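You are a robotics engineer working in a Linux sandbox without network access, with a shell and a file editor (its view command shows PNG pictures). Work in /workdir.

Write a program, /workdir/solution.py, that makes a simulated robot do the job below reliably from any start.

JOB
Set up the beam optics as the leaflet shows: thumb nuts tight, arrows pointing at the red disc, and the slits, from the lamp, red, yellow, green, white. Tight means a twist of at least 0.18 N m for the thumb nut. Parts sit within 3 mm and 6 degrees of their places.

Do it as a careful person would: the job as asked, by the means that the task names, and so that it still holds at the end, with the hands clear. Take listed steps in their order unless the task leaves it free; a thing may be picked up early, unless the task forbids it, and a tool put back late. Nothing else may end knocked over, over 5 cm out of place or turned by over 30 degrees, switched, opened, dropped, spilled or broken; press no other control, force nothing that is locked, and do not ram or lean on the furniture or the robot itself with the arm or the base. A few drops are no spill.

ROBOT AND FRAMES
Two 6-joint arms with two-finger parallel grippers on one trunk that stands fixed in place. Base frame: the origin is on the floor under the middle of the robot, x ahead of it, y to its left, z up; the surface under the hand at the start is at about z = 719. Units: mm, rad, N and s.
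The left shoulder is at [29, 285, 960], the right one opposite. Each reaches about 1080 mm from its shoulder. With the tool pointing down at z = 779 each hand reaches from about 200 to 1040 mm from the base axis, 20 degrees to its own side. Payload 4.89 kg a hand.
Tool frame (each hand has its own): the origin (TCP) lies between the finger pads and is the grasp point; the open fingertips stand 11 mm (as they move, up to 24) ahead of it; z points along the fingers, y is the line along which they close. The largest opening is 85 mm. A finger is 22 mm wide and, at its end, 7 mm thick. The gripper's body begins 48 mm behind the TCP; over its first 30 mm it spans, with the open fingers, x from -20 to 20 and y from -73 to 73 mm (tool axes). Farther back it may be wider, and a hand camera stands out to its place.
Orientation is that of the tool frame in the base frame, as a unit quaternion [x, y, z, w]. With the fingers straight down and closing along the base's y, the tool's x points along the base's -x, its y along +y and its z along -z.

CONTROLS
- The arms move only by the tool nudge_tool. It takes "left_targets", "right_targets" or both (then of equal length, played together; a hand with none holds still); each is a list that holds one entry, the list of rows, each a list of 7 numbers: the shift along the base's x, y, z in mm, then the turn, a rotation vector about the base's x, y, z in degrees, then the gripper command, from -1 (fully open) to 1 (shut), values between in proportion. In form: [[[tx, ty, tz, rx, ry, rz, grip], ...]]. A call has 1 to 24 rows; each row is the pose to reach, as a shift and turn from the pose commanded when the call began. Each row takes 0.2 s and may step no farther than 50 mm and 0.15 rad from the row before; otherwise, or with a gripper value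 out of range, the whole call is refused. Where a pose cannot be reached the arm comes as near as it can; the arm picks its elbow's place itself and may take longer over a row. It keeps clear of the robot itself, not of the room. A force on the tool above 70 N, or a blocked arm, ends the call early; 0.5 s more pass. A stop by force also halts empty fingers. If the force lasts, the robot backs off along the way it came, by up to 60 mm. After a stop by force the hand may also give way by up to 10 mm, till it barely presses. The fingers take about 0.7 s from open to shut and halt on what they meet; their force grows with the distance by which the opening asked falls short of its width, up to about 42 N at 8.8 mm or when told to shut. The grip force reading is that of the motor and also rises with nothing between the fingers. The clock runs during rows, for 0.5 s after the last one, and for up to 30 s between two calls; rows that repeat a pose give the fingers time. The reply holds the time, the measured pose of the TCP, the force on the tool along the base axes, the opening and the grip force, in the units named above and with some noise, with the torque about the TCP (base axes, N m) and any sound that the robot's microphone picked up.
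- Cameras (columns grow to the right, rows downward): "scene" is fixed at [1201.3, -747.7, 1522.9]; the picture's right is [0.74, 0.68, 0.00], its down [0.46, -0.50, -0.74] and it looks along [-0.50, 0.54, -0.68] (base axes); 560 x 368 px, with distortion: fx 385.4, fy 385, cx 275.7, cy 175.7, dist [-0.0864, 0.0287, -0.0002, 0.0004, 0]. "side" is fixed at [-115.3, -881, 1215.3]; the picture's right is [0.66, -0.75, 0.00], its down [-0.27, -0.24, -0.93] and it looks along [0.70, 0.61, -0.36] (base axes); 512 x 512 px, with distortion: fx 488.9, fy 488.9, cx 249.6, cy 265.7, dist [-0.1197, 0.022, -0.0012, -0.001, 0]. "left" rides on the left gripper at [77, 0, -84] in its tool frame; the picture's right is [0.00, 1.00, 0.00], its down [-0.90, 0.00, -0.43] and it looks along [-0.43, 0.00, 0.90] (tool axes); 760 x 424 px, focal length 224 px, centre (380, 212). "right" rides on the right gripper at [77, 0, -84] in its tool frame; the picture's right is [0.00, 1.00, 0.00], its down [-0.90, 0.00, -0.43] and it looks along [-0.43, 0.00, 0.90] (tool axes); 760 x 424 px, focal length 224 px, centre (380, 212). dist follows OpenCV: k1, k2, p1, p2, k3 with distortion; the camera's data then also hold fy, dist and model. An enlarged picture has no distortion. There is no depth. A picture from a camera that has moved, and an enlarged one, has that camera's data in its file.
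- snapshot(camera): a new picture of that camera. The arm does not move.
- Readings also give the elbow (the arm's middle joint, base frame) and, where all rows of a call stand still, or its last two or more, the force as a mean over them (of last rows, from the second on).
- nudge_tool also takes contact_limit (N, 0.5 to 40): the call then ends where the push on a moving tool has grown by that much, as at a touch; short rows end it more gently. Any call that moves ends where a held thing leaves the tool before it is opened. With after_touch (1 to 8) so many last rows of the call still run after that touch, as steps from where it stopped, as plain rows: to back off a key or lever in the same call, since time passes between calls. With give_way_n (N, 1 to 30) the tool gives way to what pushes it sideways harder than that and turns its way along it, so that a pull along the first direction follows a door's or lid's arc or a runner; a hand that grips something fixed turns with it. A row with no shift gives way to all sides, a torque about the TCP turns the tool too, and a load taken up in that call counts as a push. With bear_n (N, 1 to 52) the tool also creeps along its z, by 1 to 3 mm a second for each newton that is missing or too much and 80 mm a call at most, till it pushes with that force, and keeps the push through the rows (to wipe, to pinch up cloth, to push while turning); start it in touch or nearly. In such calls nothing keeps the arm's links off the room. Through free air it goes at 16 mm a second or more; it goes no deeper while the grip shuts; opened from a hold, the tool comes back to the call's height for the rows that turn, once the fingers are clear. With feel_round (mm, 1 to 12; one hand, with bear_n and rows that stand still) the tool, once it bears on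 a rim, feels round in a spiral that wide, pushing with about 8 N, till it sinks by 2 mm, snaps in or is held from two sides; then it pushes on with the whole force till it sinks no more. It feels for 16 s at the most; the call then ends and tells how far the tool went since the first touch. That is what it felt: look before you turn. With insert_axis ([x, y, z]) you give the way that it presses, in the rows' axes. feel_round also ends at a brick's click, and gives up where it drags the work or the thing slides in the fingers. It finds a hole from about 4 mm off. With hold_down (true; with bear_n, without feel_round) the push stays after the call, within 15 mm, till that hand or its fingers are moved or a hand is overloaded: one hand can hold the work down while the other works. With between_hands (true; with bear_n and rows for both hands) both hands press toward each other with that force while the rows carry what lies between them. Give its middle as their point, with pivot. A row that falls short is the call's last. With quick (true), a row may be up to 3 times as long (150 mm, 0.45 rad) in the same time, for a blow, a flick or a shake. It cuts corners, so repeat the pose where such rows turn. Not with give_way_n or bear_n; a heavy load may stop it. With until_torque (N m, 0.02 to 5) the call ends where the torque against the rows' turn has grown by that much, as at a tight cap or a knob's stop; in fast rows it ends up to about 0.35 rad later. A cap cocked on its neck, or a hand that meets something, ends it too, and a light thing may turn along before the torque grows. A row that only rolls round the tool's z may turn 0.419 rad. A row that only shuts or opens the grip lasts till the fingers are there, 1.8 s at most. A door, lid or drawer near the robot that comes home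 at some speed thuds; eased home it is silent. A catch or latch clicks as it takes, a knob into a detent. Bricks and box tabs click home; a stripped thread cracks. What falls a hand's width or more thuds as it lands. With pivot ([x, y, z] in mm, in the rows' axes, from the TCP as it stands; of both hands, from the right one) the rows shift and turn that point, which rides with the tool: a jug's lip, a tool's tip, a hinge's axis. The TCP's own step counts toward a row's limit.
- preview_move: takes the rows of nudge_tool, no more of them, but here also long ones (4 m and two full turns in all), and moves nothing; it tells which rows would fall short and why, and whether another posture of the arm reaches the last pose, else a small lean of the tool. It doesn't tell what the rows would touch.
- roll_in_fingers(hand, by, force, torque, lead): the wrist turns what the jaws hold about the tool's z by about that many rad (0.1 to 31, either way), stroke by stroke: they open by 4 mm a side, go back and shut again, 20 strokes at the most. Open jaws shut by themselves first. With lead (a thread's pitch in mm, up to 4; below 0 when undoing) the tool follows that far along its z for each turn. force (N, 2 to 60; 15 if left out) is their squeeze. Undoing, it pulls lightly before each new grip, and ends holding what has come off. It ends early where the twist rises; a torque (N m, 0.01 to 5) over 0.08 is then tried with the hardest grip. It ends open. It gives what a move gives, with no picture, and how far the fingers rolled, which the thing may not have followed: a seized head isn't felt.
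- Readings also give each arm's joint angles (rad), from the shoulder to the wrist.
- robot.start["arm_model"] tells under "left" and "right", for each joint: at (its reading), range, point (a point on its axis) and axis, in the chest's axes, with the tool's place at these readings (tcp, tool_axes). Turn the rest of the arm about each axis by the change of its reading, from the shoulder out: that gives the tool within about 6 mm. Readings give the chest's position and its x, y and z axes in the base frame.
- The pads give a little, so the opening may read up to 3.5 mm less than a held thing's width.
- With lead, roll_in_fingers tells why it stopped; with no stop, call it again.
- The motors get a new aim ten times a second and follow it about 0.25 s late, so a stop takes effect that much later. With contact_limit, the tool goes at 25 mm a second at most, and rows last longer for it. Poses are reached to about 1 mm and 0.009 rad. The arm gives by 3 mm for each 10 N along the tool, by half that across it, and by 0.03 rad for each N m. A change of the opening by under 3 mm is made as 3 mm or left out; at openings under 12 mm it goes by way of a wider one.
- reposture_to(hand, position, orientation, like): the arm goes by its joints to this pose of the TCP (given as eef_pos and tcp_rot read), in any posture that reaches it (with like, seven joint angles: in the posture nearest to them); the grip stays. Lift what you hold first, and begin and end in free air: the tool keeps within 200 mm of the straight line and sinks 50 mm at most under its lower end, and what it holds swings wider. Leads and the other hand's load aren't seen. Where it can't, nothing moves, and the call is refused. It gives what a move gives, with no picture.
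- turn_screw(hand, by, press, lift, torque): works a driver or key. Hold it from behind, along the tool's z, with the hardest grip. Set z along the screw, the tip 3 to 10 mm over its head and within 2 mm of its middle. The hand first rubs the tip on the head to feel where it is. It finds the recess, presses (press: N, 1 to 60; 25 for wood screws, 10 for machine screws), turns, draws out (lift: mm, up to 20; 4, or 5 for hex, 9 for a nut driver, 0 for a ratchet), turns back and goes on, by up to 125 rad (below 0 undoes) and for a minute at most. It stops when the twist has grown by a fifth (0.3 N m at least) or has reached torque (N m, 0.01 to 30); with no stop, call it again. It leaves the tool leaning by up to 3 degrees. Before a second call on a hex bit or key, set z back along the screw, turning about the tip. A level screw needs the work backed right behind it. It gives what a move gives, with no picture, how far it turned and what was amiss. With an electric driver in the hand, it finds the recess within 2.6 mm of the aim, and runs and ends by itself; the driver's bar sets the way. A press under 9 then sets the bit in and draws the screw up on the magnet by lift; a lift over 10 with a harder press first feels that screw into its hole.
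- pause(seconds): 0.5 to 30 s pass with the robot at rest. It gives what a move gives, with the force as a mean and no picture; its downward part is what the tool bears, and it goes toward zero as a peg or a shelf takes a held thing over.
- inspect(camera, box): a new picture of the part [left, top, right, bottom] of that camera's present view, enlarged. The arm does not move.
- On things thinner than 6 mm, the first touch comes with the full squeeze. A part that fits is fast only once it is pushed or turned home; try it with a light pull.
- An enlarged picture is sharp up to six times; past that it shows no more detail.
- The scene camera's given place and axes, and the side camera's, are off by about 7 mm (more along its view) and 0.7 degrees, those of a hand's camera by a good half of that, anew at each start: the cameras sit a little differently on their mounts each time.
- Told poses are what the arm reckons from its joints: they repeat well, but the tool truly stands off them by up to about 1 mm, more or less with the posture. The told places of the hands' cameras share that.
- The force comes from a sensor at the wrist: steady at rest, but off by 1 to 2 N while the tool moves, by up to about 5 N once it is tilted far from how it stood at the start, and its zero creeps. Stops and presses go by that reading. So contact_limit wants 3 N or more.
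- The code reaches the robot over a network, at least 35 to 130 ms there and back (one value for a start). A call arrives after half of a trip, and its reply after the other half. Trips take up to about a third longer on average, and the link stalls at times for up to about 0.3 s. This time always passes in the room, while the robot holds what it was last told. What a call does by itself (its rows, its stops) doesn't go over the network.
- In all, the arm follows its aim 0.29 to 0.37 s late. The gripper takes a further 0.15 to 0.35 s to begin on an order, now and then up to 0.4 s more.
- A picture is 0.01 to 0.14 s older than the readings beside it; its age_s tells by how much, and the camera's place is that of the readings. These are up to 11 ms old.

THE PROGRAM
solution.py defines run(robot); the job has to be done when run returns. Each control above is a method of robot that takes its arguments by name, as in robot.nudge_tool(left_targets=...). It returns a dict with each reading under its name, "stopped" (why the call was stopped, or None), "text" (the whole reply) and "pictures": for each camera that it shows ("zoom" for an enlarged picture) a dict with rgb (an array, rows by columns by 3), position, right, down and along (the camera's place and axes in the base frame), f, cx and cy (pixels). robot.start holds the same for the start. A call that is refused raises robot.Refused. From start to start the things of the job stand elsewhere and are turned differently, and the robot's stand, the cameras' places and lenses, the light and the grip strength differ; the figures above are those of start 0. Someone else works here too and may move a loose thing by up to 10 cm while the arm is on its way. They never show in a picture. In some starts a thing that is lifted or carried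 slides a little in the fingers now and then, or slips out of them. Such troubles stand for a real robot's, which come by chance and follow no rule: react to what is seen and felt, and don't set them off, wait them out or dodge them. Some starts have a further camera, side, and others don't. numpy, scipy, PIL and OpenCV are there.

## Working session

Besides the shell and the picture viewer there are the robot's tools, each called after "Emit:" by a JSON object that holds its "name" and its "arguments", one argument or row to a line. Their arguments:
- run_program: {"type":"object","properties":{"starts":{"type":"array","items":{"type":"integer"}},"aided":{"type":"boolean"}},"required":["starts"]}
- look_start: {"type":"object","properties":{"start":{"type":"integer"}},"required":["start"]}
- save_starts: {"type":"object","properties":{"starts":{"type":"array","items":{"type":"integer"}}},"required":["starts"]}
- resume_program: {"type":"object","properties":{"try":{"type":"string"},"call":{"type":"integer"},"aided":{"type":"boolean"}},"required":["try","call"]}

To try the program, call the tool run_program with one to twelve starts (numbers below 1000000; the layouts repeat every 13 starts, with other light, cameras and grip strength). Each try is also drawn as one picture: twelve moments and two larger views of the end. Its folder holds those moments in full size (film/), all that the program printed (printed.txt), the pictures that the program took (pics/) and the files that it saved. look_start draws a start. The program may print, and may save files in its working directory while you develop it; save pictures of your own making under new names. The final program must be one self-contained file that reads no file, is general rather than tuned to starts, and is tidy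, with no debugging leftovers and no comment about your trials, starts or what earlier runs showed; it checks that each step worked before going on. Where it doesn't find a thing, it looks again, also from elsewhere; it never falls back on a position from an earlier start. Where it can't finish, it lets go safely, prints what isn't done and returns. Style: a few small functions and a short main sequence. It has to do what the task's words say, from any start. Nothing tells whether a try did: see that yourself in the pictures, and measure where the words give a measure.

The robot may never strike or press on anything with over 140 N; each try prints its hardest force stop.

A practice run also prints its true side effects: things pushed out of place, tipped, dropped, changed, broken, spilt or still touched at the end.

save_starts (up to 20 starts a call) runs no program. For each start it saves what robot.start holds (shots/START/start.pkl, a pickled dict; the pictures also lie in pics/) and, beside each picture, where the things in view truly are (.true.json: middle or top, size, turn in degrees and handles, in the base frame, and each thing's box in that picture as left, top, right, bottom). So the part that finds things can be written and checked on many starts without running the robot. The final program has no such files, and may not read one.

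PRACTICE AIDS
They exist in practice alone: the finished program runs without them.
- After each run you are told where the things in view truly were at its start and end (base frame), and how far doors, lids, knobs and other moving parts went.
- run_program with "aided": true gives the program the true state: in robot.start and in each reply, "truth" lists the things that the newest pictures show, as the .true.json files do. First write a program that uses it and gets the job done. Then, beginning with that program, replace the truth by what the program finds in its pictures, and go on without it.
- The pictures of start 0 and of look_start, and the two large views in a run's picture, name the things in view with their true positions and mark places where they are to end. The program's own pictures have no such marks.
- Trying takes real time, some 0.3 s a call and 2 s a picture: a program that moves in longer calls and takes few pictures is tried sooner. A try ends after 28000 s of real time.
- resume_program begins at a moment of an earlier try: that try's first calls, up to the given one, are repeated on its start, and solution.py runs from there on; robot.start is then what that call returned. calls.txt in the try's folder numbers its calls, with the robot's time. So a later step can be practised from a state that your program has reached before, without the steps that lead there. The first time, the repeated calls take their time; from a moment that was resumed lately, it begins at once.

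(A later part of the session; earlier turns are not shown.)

Emit:
{"name": "resume_program", "arguments": {
  "try": "010_start0",
  "call": 80,
  "aided": true
}}

```text
start 0: the program ran to its end; ended at 410 s after 47 calls; force stops 0; side effects: none; picture: runs/011_start0/film.png
truly, at the start (base frame, mm): optics rail middle [799.0, -132.0, 741.0], turned -96.0 degrees; blue slit housing middle [623.0, -19.0, 742.0], turned 90.0 degrees; collimator block middle [750.0, 350.0, 729.0], turned 22.0 degrees; orange slit housing middle [427.0, -337.0, 742.0], turned -68.0 degrees; collimator block middle [703.0, 3.0, 743.0], turned 162.0 degrees; green slit card middle [614.0, -651.0, 725.0], turned -33.0 degrees; red slit card middle [917.0, -415.0, 725.0], turned -61.0 degrees; white slit card middle [699.0, -335.0, 725.0], turned -106.0 degrees; yellow slit card middle [766.0, -581.0, 725.0], turned 135.0 degrees; setting lamp middle [819.0, 387.0, 748.0], turned -131.0 degrees; light sensor middle [581.0, -162.0, 748.0], turned -63.0 degrees; sample table middle [702.0, -262.0, 731.0], turned -91.0 degrees; test disc middle [918.0, 342.0, 725.0], turned -37.0 degrees; thumb nut middle [781.0, 227.0, 730.0], turned -17.0 degrees; thumb nut middle [548.0, -380.0, 730.0], turned 21.0 degrees; parts board middle [651.0, 256.0, 725.0], turned -95.0 degrees
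truly, at the end (base frame, mm): optics rail middle [799.0, -131.0, 741.0], turned -96.0 degrees; blue slit housing middle [555.0, -11.0, 742.0], turned 82.0 degrees; collimator block middle [750.0, 350.0, 729.0], turned 22.0 degrees; orange slit housing middle [786.0, -248.0, 762.0], turned 84.0 degrees; collimator block middle [703.0, 3.0, 743.0], turned 162.0 degrees; green slit card middle [614.0, -651.0, 725.0], turned -33.0 degrees; red slit card middle [917.0, -415.0, 725.0], turned -61.0 degrees; white slit card middle [699.0, -335.0, 725.0], turned -106.0 degrees; yellow slit card middle [766.0, -581.0, 725.0], turned 135.0 degrees; setting lamp middle [819.0, 387.0, 748.0], turned -131.0 degrees; light sensor middle [581.0, -162.0, 748.0], turned -63.0 degrees; sample table middle [702.0, -262.0, 731.0], turned -91.0 degrees; test disc middle [918.0, 342.0, 725.0], turned -37.0 degrees; thumb nut middle [806.0, -64.0, 759.0], turned 83.0 degrees; thumb nut middle [548.0, -380.0, 730.0], turned 21.0 degrees; leaflet middle [952.0, -63.0, 844.0], turned -96.0 degrees
 19.8  None
grip -79.6 [0.04, 0.03, -0.02] [2.8, 0.8, 0.0] 24.0 20.0  None
turn -175.3 [-0.04, 0.05, 0.03] [2.3, 2.0, 0.1] 24.0 20.2  None
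grip -79.4 [-0.01, 0.02, 0.01] [3.7, -2.8, -0.2] 24.0 20.4  None
turn -175.4 [0.08, 0.03, 0.03] [-2.8, 2.3, 0.3] 24.0 20.6  None
grip -79.4 [-0.01, 0.0, -0.01] [0.2, 0.2, 0.3] 24.3 20.3  None
turn -110.1 [0.02, 0.04, -0.12] [0.0, -0.1, 0.2] 24.0 18.6 stopped in row 9 (left hand): the torque grew by the amount asked; the commanded pose is now the measured one None
ight_grip_force: 0.0
right_joint angles: [-0.822, -0.246, 0.0, 2.002, 1.759, 1.566, -0.824]
right_elbow: [-5.0, -339.0, 1372.1]
left joints allow a turn about the tool's z of: [1.047, -4.887]
chest position: [0.1, -0.0, 960.0]
chest axes: [[1.0, 0.0, 0.0], [0.0, 1.0, 0.0], [0.0, 0.0, 1.0]]
stopped in row 9 (left hand): the torque grew by the amount asked; the commanded pose is now the measured one
rest -109.9 [0.02, 0.08, -0.07] [0.7, -0.3, -0.3] 24.0 19.4  None
hard -109.9 [0.01, 0.02, -0.02] [0.0, 0.0, 0.0] 24.0 40.2  None
step -111.5 [0.0, 0.02, 0.12] [-0.1, 0.0, 0.3] 24.0 40.3  None
step -113.5 [0.05, 0.04, 0.12] [-0.1, -0.1, 0.4] 24.0 40.6  None
step -115.5 [0.03, 0.04, 0.16] [0.0, 0.0, -0.1] 24.0 40.7  None
step -117.3 [0.06, 0.0, 0.19] [-0.3, -0.3, 0.3] 24.0 40.6  None
step -119.3 [-0.03, 0.02, 0.21] [0.0, 0.3, 0.3] 24.0 40.0  None
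step -121.5 [0.01, 0.0, 0.23] [-0.3, 0.2, 0.2] 24.0 39.9  None
step -123.2 [0.01, 0.06, 0.22] [0.1, 0.1, 0.5] 24.0 39.8  None
step -125.2 [-0.02, 0.04, 0.24] [0.0, 0.4, 0.2] 24.0 40.2  None
step -127.4 [0.03, 0.02, 0.24] [-0.2, 0.0, 0.2] 24.0 40.0  None
step -129.4 [0.04, 0.07, 0.21] [0.3, -0.2, 0.0] 24.0 40.5  None
step -131.4 [0.02, 0.02, 0.23] [-0.1, 0.0, 0.4] 24.0 40.4  None
step -133.3 [0.03, 0.02, 0.3] [-0.1, 0.0, 0.2] 24.0 40.2  None
step -135.2 [0.06, 0.02, 0.3] [0.0, -0.1, 0.2] 24.3 40.1  None
step -137.2 [0.03, -0.03, 0.29] [-0.3, 0.0, 0.3] 24.3 40.4  None
step -139.2 [0.05, 0.0, 0.24] [-0.3, 0.0, 0.0] 24.3 40.3  None
step -141.2 [0.04, 0.07, 0.21] [0.3, -0.1, 0.3] 24.3 40.7  None
step -143.5 [0.02, 0.01, 0.2] [-0.1, 0.0, 0.2] 24.3 39.8  None
step -145.4 [0.01, -0.02, 0.16] [1.5, 2.2, 0.3] 24.3 40.1  None
step -147.4 [0.04, 0.02, 0.18] [-1.0, 2.7, 1.1] 24.0 39.9  None
step -149.2 [0.04, 0.06, 0.24] [1.6, 2.3, 0.3] 24.0 39.8  None
step -151.2 [-0.03, -0.01, 0.3] [-1.3, 3.3, 0.7] 24.0 40.4  None
step -153.1 [-0.01, 0.01, 0.32] [-2.5, 3.6, 0.8] 24.0 40.7  None
open -153.1 [0.0, 0.02, 0.0] [0.0, 0.2, 0.2] 33.9 0.0  None
```

```bash
cd /workdir && head -8 runs/011_start0/printed.txt | cut -c1-300; cat > solution.py <<'E'
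import numpy as np
def run(robot):
    g=lambda o:1-o/42.5
    def go(angles,o,**k):
        return robot.nudge_tool(left_targets=[[[0,0,0,0,0,float(a),g(o)] for a in angles]],**k)
    def nut():
        t=[t for t in robot.snapshot(camera='left')['truth'] if 'nut' in t['name'] and t['centre'][0]>790][0]; return t
    def show(t,r): print(t,round(np.degrees(r['left_joint angles'][-1]),1),nut()['yaw'],r['left_moment'][2],r['left_opening'],r['left_grip_force'],(r['stopped'] or '')[:17])
    print(nut())
    for s in range(8):
        go([0]*3,20.5)
        r=go(-np.arange(1,25)*4,20.5,until_torque=0.1); show('turn',r)
        if r['stopped']: break
        go([0]*3,34); go(np.arange(1,6)*19.2,34)
    go([0]*3,34); go(np.arange(1,6)*20,34)
    show('hard',go([0]*3,0))
    for i in range(14):
        r=go([-2,-4],0); show('step',r)
    for i in range(3):
        r=go(-np.arange(1,25)*1.5,0,until_torque=0.45); show('long',r)
    for i in range(8):
        r=go([2,4],0); show('undo',r)
    show('open',go([0]*3,34))
E
```

```text
['stopped', 'text', 'clock', 'chest position', 'chest axes', 'fingers rolled', 'strokes', 'truth', 'pictures', 'arm_model'] []
start -146.7 [0.06, 0.01, -0.01] [0.0, -0.3, 0.0] 36.0 0.0  None
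grip -146.7 [-0.18, -0.11, 0.01] [2.4, -2.4, 0.1] 24.0 21.0  None
turn -175.2 [-0.12, -0.07, 0.03] [2.1, 1.5, 0.2] 24.0 19.9  None
grip -79.3 [0.02, 0.0, 0.0] [3.4, -2.7, 0.1] 24.3 20.1  None
turn -175.2 [0.02, 0.09, 0.02] [0.4, 0.4, 0.1] 24.3 20.1  None
grip -79.5 [-0.13, -0.07, -0.01] [3.8, -0.3, 0.3] 24.3 20.1  None
turn -175.5 [0.04, 0.03, 0.03] [-0.3, 0.1, 0.3] 24.3 19.8  None
```

Emit:
{"name": "resume_program", "arguments": {
  "try": "010_start0",
  "call": 80,
  "aided": true
}}

```text
start 0: the program ran to its end; ended at 426 s after 85 calls; force stops 0; side effects: none; picture: runs/012_start0/film.png
truly, at the start (base frame, mm): optics rail middle [799.0, -132.0, 741.0], turned -96.0 degrees; blue slit housing middle [623.0, -19.0, 742.0], turned 90.0 degrees; collimator block middle [750.0, 350.0, 729.0], turned 22.0 degrees; orange slit housing middle [427.0, -337.0, 742.0], turned -68.0 degrees; collimator block middle [703.0, 3.0, 743.0], turned 162.0 degrees; green slit card middle [614.0, -651.0, 725.0], turned -33.0 degrees; red slit card middle [917.0, -415.0, 725.0], turned -61.0 degrees; white slit card middle [699.0, -335.0, 725.0], turned -106.0 degrees; yellow slit card middle [766.0, -581.0, 725.0], turned 135.0 degrees; setting lamp middle [819.0, 387.0, 748.0], turned -131.0 degrees; light sensor middle [581.0, -162.0, 748.0], turned -63.0 degrees; sample table middle [702.0, -262.0, 731.0], turned -91.0 degrees; test disc middle [918.0, 342.0, 725.0], turned -37.0 degrees; thumb nut middle [781.0, 227.0, 730.0], turned -17.0 degrees; thumb nut middle [548.0, -380.0, 730.0], turned 21.0 degrees; parts board middle [651.0, 256.0, 725.0], turned -95.0 degrees
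truly, at the end (base frame, mm): optics rail middle [798.0, -131.0, 741.0], turned -96.0 degrees; blue slit housing middle [555.0, -11.0, 742.0], turned 82.0 degrees; collimator block middle [750.0, 350.0, 729.0], turned 22.0 degrees; orange slit housing middle [786.0, -248.0, 762.0], turned 84.0 degrees; collimator block middle [703.0, 3.0, 743.0], turned 162.0 degrees; green slit card middle [614.0, -651.0, 725.0], turned -33.0 degrees; red slit card middle [917.0, -415.0, 725.0], turned -61.0 degrees; white slit card middle [699.0, -335.0, 725.0], turned -106.0 degrees; yellow slit card middle [766.0, -581.0, 725.0], turned 135.0 degrees; setting lamp middle [819.0, 387.0, 748.0], turned -131.0 degrees; light sensor middle [581.0, -162.0, 748.0], turned -63.0 degrees; sample table middle [702.0, -262.0, 731.0], turned -91.0 degrees; test disc middle [918.0, 342.0, 725.0], turned -37.0 degrees; thumb nut middle [806.0, -64.0, 759.0], turned 114.0 degrees; thumb nut middle [548.0, -380.0, 730.0], turned 21.0 degrees; leaflet middle [952.0, -63.0, 844.0], turned -96.0 degrees
{'name': 'thumb nut', 'centre': [807.0, -64.0, 760.0], 'size': [24.0, 24.0, 21.0], 'yaw': 177.0, 'tilt': 0, 'foot_top_z': [750.0, 770.0]}
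turn -175.4 148.0 0.02 24.0 20.3 
turn -175.5 52.0 0.03 24.3 20.0 
turn -175.3 -44.0 0.02 24.3 20.0 
turn -175.3 -140.0 0.04 24.0 20.1 
turn -175.4 125.0 0.04 24.0 20.3 
turn -101.9 105.0 -0.09 24.3 20.5 stopped in row 7 
hard -1.4 106.0 0.03 24.3 41.6 
step -5.5 101.0 0.11 24.3 41.8 
step -9.3 98.0 0.17 24.3 41.8 
step -13.1 94.0 0.21 24.3 41.6 
step -17.2 90.0 0.25 24.3 41.8 
step -21.1 86.0 0.25 24.3 42.3 
step -25.0 83.0 0.31 24.3 42.1 
step -29.0 83.0 0.24 24.3 41.8 
step -33.3 83.0 0.16 24.3 42.2 
step -37.3 83.0 0.16 24.0 42.0 
step -40.9 83.0 0.26 24.0 41.9 
step -44.8 83.0 0.33 24.3 42.1 
step -49.2 83.0 0.29 24.3 42.1 
step -53.1 83.0 0.22 24.3 41.9 
step -57.2 83.0 0.19 24.0 41.6 
long -92.8 83.0 0.3 24.3 41.4 
long -128.9 83.0 0.19 24.0 42.0 
long -164.9 83.0 0.22 24.3 41.4 
undo -162.1 86.0 -0.24 24.3 42.0 
undo -157.9 90.0 -0.22 24.3 41.7 
undo -153.7 94.0 -0.19 24.3 42.5 
undo -149.8 98.0 -0.15 24.3 41.6 
undo -145.7 102.0 -0.12 24.3 42.0 
undo -141.5 106.0 -0.08 24.3 41.7 
undo -137.6 110.0 -0.05 24.3 42.6 
undo -133.6 114.0 -0.01 24.3 41.6 
open -133.5 114.0 0.0 34.4 0.1
```

```bash
cd /workdir && awk '$2>790 && $2<862' runs/010_start0/calls.txt | tr '\n' ';'; cat > solution.py <<'E'
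import numpy as np
def run(robot):
    st=dict(robot.start); h='left' if st['left_grip_force']>20 else 'right'
    P=lambda:np.array(st[h+'_eef_pos'],float); p0=P()
    def go(d,n,**k):
        r=robot.nudge_tool(**{h+'_targets':[[[*map(float,np.array(d)*(i+1)/n),0,0,0,1] for i in range(n)]]},**k); st.update(r); return r
    def show(t,r): print(t,(P()-p0).round(1),r[h+'_contact_force'],r[h+'_opening'],r['clock'],(r['stopped'] or '')[:17],r['text'].split('\n')[-1][:200] if t=='feel' else '')
    D=38 if h=='right' else 22
    for off in [(0,0),(1.2,0),(0,1.2),(0,-1.2),(-2.2,0),(0,2.2),(2,-2)]:
        go(p0+(*off,0)-P(),2); print(off)
        show('down',go((0,0,-D),24,contact_limit=6))
        if (P()-p0)[2]>-D+8:
            show('feel',go((0,0,0),3,bear_n=12,feel_round=4,insert_axis=[0,0,-1]))
        go((0,0,(p0-P())[2]),8)
E
```

```text
194 793.3 s nudge_tool;195 795.1 s nudge_tool;196 796.7 s nudge_tool;197 802.4 s nudge_tool;198 804.0 s nudge_tool;199 804.1 s inspect;200 805.6 s nudge_tool;201 805.7 s inspect;202 806.8 s nudge_tool;203 811.7 s nudge_tool;204 813.5 s nudge_tool;205 815.3 s nudge_tool;206 820.8 s nudge_tool;207 825.1 s nudge_tool;208 825.2 s inspect;209 828.9 s nudge_tool;210 829.0 s inspect;211 831.5 s nudge_tool;212 831.7 s inspect;213 837.9 s nudge_tool;214 838.0 s inspect;215 839.1 s nudge_tool;216 843.9 s nudge_tool;217 845.9 s nudge_tool;218 847.5 s nudge_tool;219 850.9 s nudge_tool;220 851.2 s inspect;221 852.7 s nudge_tool;222 852.8 s inspect;223 853.9 s nudge_tool;224 856.2 s nudge_tool;225 858.0 s nudge_tool;226 859.8 s nudge_tool;
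```

Emit:
{"name": "resume_program", "arguments": {
  "try": "010_start0",
  "call": 202
}}

```text
start 0: the program ran to its end; ended at 876 s after 21 calls; force stops 0; side effects: none; picture: runs/013_start0/film.png
truly, at the start (base frame, mm): optics rail middle [799.0, -132.0, 741.0], turned -96.0 degrees; blue slit housing middle [623.0, -19.0, 742.0], turned 90.0 degrees; collimator block middle [750.0, 350.0, 729.0], turned 22.0 degrees; orange slit housing middle [427.0, -337.0, 742.0], turned -68.0 degrees; collimator block middle [703.0, 3.0, 743.0], turned 162.0 degrees; green slit card middle [614.0, -651.0, 725.0], turned -33.0 degrees; red slit card middle [917.0, -415.0, 725.0], turned -61.0 degrees; white slit card middle [699.0, -335.0, 725.0], turned -106.0 degrees; yellow slit card middle [766.0, -581.0, 725.0], turned 135.0 degrees; setting lamp middle [819.0, 387.0, 748.0], turned -131.0 degrees; light sensor middle [581.0, -162.0, 748.0], turned -63.0 degrees; sample table middle [702.0, -262.0, 731.0], turned -91.0 degrees; test disc middle [918.0, 342.0, 725.0], turned -37.0 degrees; thumb nut middle [781.0, 227.0, 730.0], turned -17.0 degrees; thumb nut middle [548.0, -380.0, 730.0], turned 21.0 degrees; parts board middle [651.0, 256.0, 725.0], turned -95.0 degrees
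truly, at the end (base frame, mm): optics rail middle [799.0, -132.0, 741.0], turned -96.0 degrees; blue slit housing middle [555.0, -11.0, 742.0], turned 82.0 degrees; collimator block middle [750.0, 350.0, 729.0], turned 22.0 degrees; orange slit housing middle [786.0, -248.0, 762.0], turned 84.0 degrees; collimator block middle [781.0, -297.0, 781.0], turned 84.0 degrees; green slit card middle [614.0, -651.0, 725.0], turned -33.0 degrees; red slit card middle [917.0, -415.0, 725.0], turned -61.0 degrees; white slit card middle [790.0, -213.0, 769.0], turned 82.0 degrees; yellow slit card middle [595.0, -82.0, 725.0], turned -12.0 degrees; setting lamp middle [819.0, 387.0, 748.0], turned -131.0 degrees; light sensor middle [581.0, -162.0, 748.0], turned -63.0 degrees; sample table middle [702.0, -262.0, 731.0], turned -91.0 degrees; test disc middle [918.0, 342.0, 725.0], turned -37.0 degrees; thumb nut middle [806.0, -64.0, 759.0], turned 83.0 degrees; thumb nut middle [791.0, -199.0, 759.0], turned 177.0 degrees; leaflet middle [952.0, -63.0, 844.0], turned -96.0 degrees
(0, 0)
down [ -0.1   0.2 -38.5] [1.5, 0.2, 0.4] 0.0 818.1  
(1.2, 0)
down [  1.8  -0.1 -37.6] [2.1, 0.3, 0.1] 0.0 827.3  
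(0, 1.2)
down [  0.1   1.9 -38.3] [2.0, 0.0, -0.1] 0.0 836.5  
(0, -1.2)
down [  0.1  -1.4 -38.1] [1.4, 0.6, 0.1] 0.0 845.7  
(-2.2, 0)
down [ -2.1   0.  -38. ] [2.1, 0.1, 0.1] 0.0 854.8  
(0, 2.2)
down [  0.3   2.7 -38.3] [2.1, 0.2, 0.2] 0.0 864.0  
(2, -2)
down [  2.1  -2.2 -38.2] [2.2, 0.0, -0.2] 0.0 873.3
```

Emit:
{"name": "resume_program", "arguments": {
  "try": "010_start0",
  "call": 223
}}

```text
start 0: the program ran to its end; ended at 964 s after 28 calls; force stops 0; side effects: or lamp is still touched; picture: runs/014_start0/film.png
truly, at the start (base frame, mm): optics rail middle [799.0, -132.0, 741.0], turned -96.0 degrees; blue slit housing middle [623.0, -19.0, 742.0], turned 90.0 degrees; collimator block middle [750.0, 350.0, 729.0], turned 22.0 degrees; orange slit housing middle [427.0, -337.0, 742.0], turned -68.0 degrees; collimator block middle [703.0, 3.0, 743.0], turned 162.0 degrees; green slit card middle [614.0, -651.0, 725.0], turned -33.0 degrees; red slit card middle [917.0, -415.0, 725.0], turned -61.0 degrees; white slit card middle [699.0, -335.0, 725.0], turned -106.0 degrees; yellow slit card middle [766.0, -581.0, 725.0], turned 135.0 degrees; setting lamp middle [819.0, 387.0, 748.0], turned -131.0 degrees; light sensor middle [581.0, -162.0, 748.0], turned -63.0 degrees; sample table middle [702.0, -262.0, 731.0], turned -91.0 degrees; test disc middle [918.0, 342.0, 725.0], turned -37.0 degrees; thumb nut middle [781.0, 227.0, 730.0], turned -17.0 degrees; thumb nut middle [548.0, -380.0, 730.0], turned 21.0 degrees; parts board middle [651.0, 256.0, 725.0], turned -95.0 degrees
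truly, at the end (base frame, mm): optics rail middle [798.0, -131.0, 741.0], turned -96.0 degrees; blue slit housing middle [555.0, -11.0, 742.0], turned 82.0 degrees; collimator block middle [750.0, 350.0, 729.0], turned 22.0 degrees; orange slit housing middle [785.0, -248.0, 762.0], turned 84.0 degrees; collimator block middle [780.0, -296.0, 781.0], turned 84.0 degrees; green slit card middle [614.0, -651.0, 725.0], turned -33.0 degrees; red slit card middle [917.0, -415.0, 725.0], turned -61.0 degrees; white slit card middle [789.0, -213.0, 769.0], turned 83.0 degrees; yellow slit card middle [595.0, -82.0, 725.0], turned -12.0 degrees; setting lamp middle [821.0, 88.0, 788.0], turned -96.0 degrees; light sensor middle [581.0, -162.0, 748.0], turned -63.0 degrees; sample table middle [702.0, -262.0, 731.0], turned -91.0 degrees; test disc middle [918.0, 342.0, 725.0], turned -37.0 degrees; thumb nut middle [805.0, -64.0, 759.0], turned 83.0 degrees; thumb nut middle [791.0, -199.0, 759.0], turned 178.0 degrees; parts board middle [932.0, 219.0, 724.0], turned -101.0 degrees
(0, 0)
down [-0.3  0.3 -9.2] [-0.2, 0.1, -1.0] 37.6 864.0 stopped in row 14 
feel [ -3.1   0.8 -17.5] [-0.3, -0.7, 5.4] 37.6 882.0  chest axes: [[1.0, 0.0, 0.0002], [0.0, 1.0, 0.0], [-0.0002, 0.0, 1.0]]
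(1.2, 0)
down [ 1.3  0.3 -7. ] [-0.2, -0.2, 1.3] 37.6 888.9 stopped in row 13 
feel [ -3.7  -0.1 -17.7] [0.5, 0.9, 0.8] 37.6 894.3 stopped in row 3  stopped in row 3 (left hand): it sank and bears again, or is held from two sides; the commanded pose is now the measured one
(0, 1.2)
down [ 0.1  0.9 -7.8] [0.6, -0.3, 1.7] 37.6 901.3 stopped in row 14 
feel [ -3.    0.8 -17.9] [0.0, -0.7, 1.8] 37.6 905.6 stopped in row 3  stopped in row 3 (left hand): it sank and bears again, or is held from two sides; the commanded pose is now the measured one
(0, -1.2)
down [ 0.1 -1.5 -7.5] [0.7, 0.0, 0.8] 37.6 912.5 stopped in row 14 
feel [ -2.9   0.1 -18.1] [-0.1, 0.4, 1.6] 37.6 917.6 stopped in row 3  stopped in row 3 (left hand): it sank and bears again, or is held from two sides; the commanded pose is now the measured one
(-2.2, 0)
down [-2.7 -0.5 -9.3] [-0.5, -0.3, 0.8] 37.6 924.8 stopped in row 15 
feel [ -2.8  -0.1 -18.3] [0.6, 0.4, 0.9] 37.6 927.9 stopped in row 3  stopped in row 3 (left hand): it sank and bears again, or is held from two sides; the commanded pose is now the measured one
(0, 2.2)
down [ 0.5  2.  -7.9] [0.1, -0.6, 1.3] 37.6 934.9 stopped in row 14 
feel [ -2.6   0.7 -18.3] [-0.8, -0.1, 2.3] 37.6 940.5 stopped in row 3  stopped in row 3 (left hand): it sank and bears again, or is held from two sides; the commanded pose is now the measured one
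(2, -2)
down [ 2.8 -2.2 -8. ] [0.8, -0.4, 1.4] 37.6 947.6 stopped in row 15 
feel [ -3.1   0.1 -18.6] [0.2, -0.1, 0.8] 37.6 961.4 stopped in row 3  stopped in row 3 (left hand): it sank and bears again, or is held from two sides; the commanded pose is now the measured one
```

```bash
cd /workdir; cut -c1-260 runs/013_start0/printed.txt | head -12; echo; cut -c1-260 runs/014_start0/printed.txt | head -12
```

```text
(0, 0)
down [ -0.1   0.2 -38.5] [1.5, 0.2, 0.4] 0.0 818.1  
(1.2, 0)
down [  1.8  -0.1 -37.6] [2.1, 0.3, 0.1] 0.0 827.3  
(0, 1.2)
down [  0.1   1.9 -38.3] [2.0, 0.0, -0.1] 0.0 836.5  
(0, -1.2)
down [  0.1  -1.4 -38.1] [1.4, 0.6, 0.1] 0.0 845.7  
(-2.2, 0)
down [ -2.1   0.  -38. ] [2.1, 0.1, 0.1] 0.0 854.8  
(0, 2.2)
down [  0.3   2.7 -38.3] [2.1, 0.2, 0.2] 0.0 864.0  

(0, 0)
down [-0.3  0.3 -9.2] [-0.2, 0.1, -1.0] 37.6 864.0 stopped in row 14 
feel [ -3.1   0.8 -17.5] [-0.3, -0.7, 5.4] 37.6 882.0  chest axes: [[1.0, 0.0, 0.0002], [0.0, 1.0, 0.0], [-0.0002, 0.0, 1.0]]
(1.2, 0)
down [ 1.3  0.3 -7. ] [-0.2, -0.2, 1.3] 37.6 888.9 stopped in row 13 
feel [ -3.7  -0.1 -17.7] [0.5, 0.9, 0.8] 37.6 894.3 stopped in row 3  stopped in row 3 (left hand): it sank and bears again, or is held from two sides; the commanded pose is now the measured one
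(0, 1.2)
down [ 0.1  0.9 -7.8] [0.6, -0.3, 1.7] 37.6 901.3 stopped in row 14 
feel [ -3.    0.8 -17.9] [0.0, -0.7, 1.8] 37.6 905.6 stopped in row 3  stopped in row 3 (left hand): it sank and bears again, or is held from two sides; the commanded pose is now the measured one
(0, -1.2)
down [ 0.1 -1.5 -7.5] [0.7, 0.0, 0.8] 37.6 912.5 stopped in row 14 
feel [ -2.9   0.1 -18.1] [-0.1, 0.4, 1.6] 37.6 917.6 stopped in row 3  stopped in row 3 (left hand): it sank and bears again, or is held from two sides; the commanded pose is now the measured one
```

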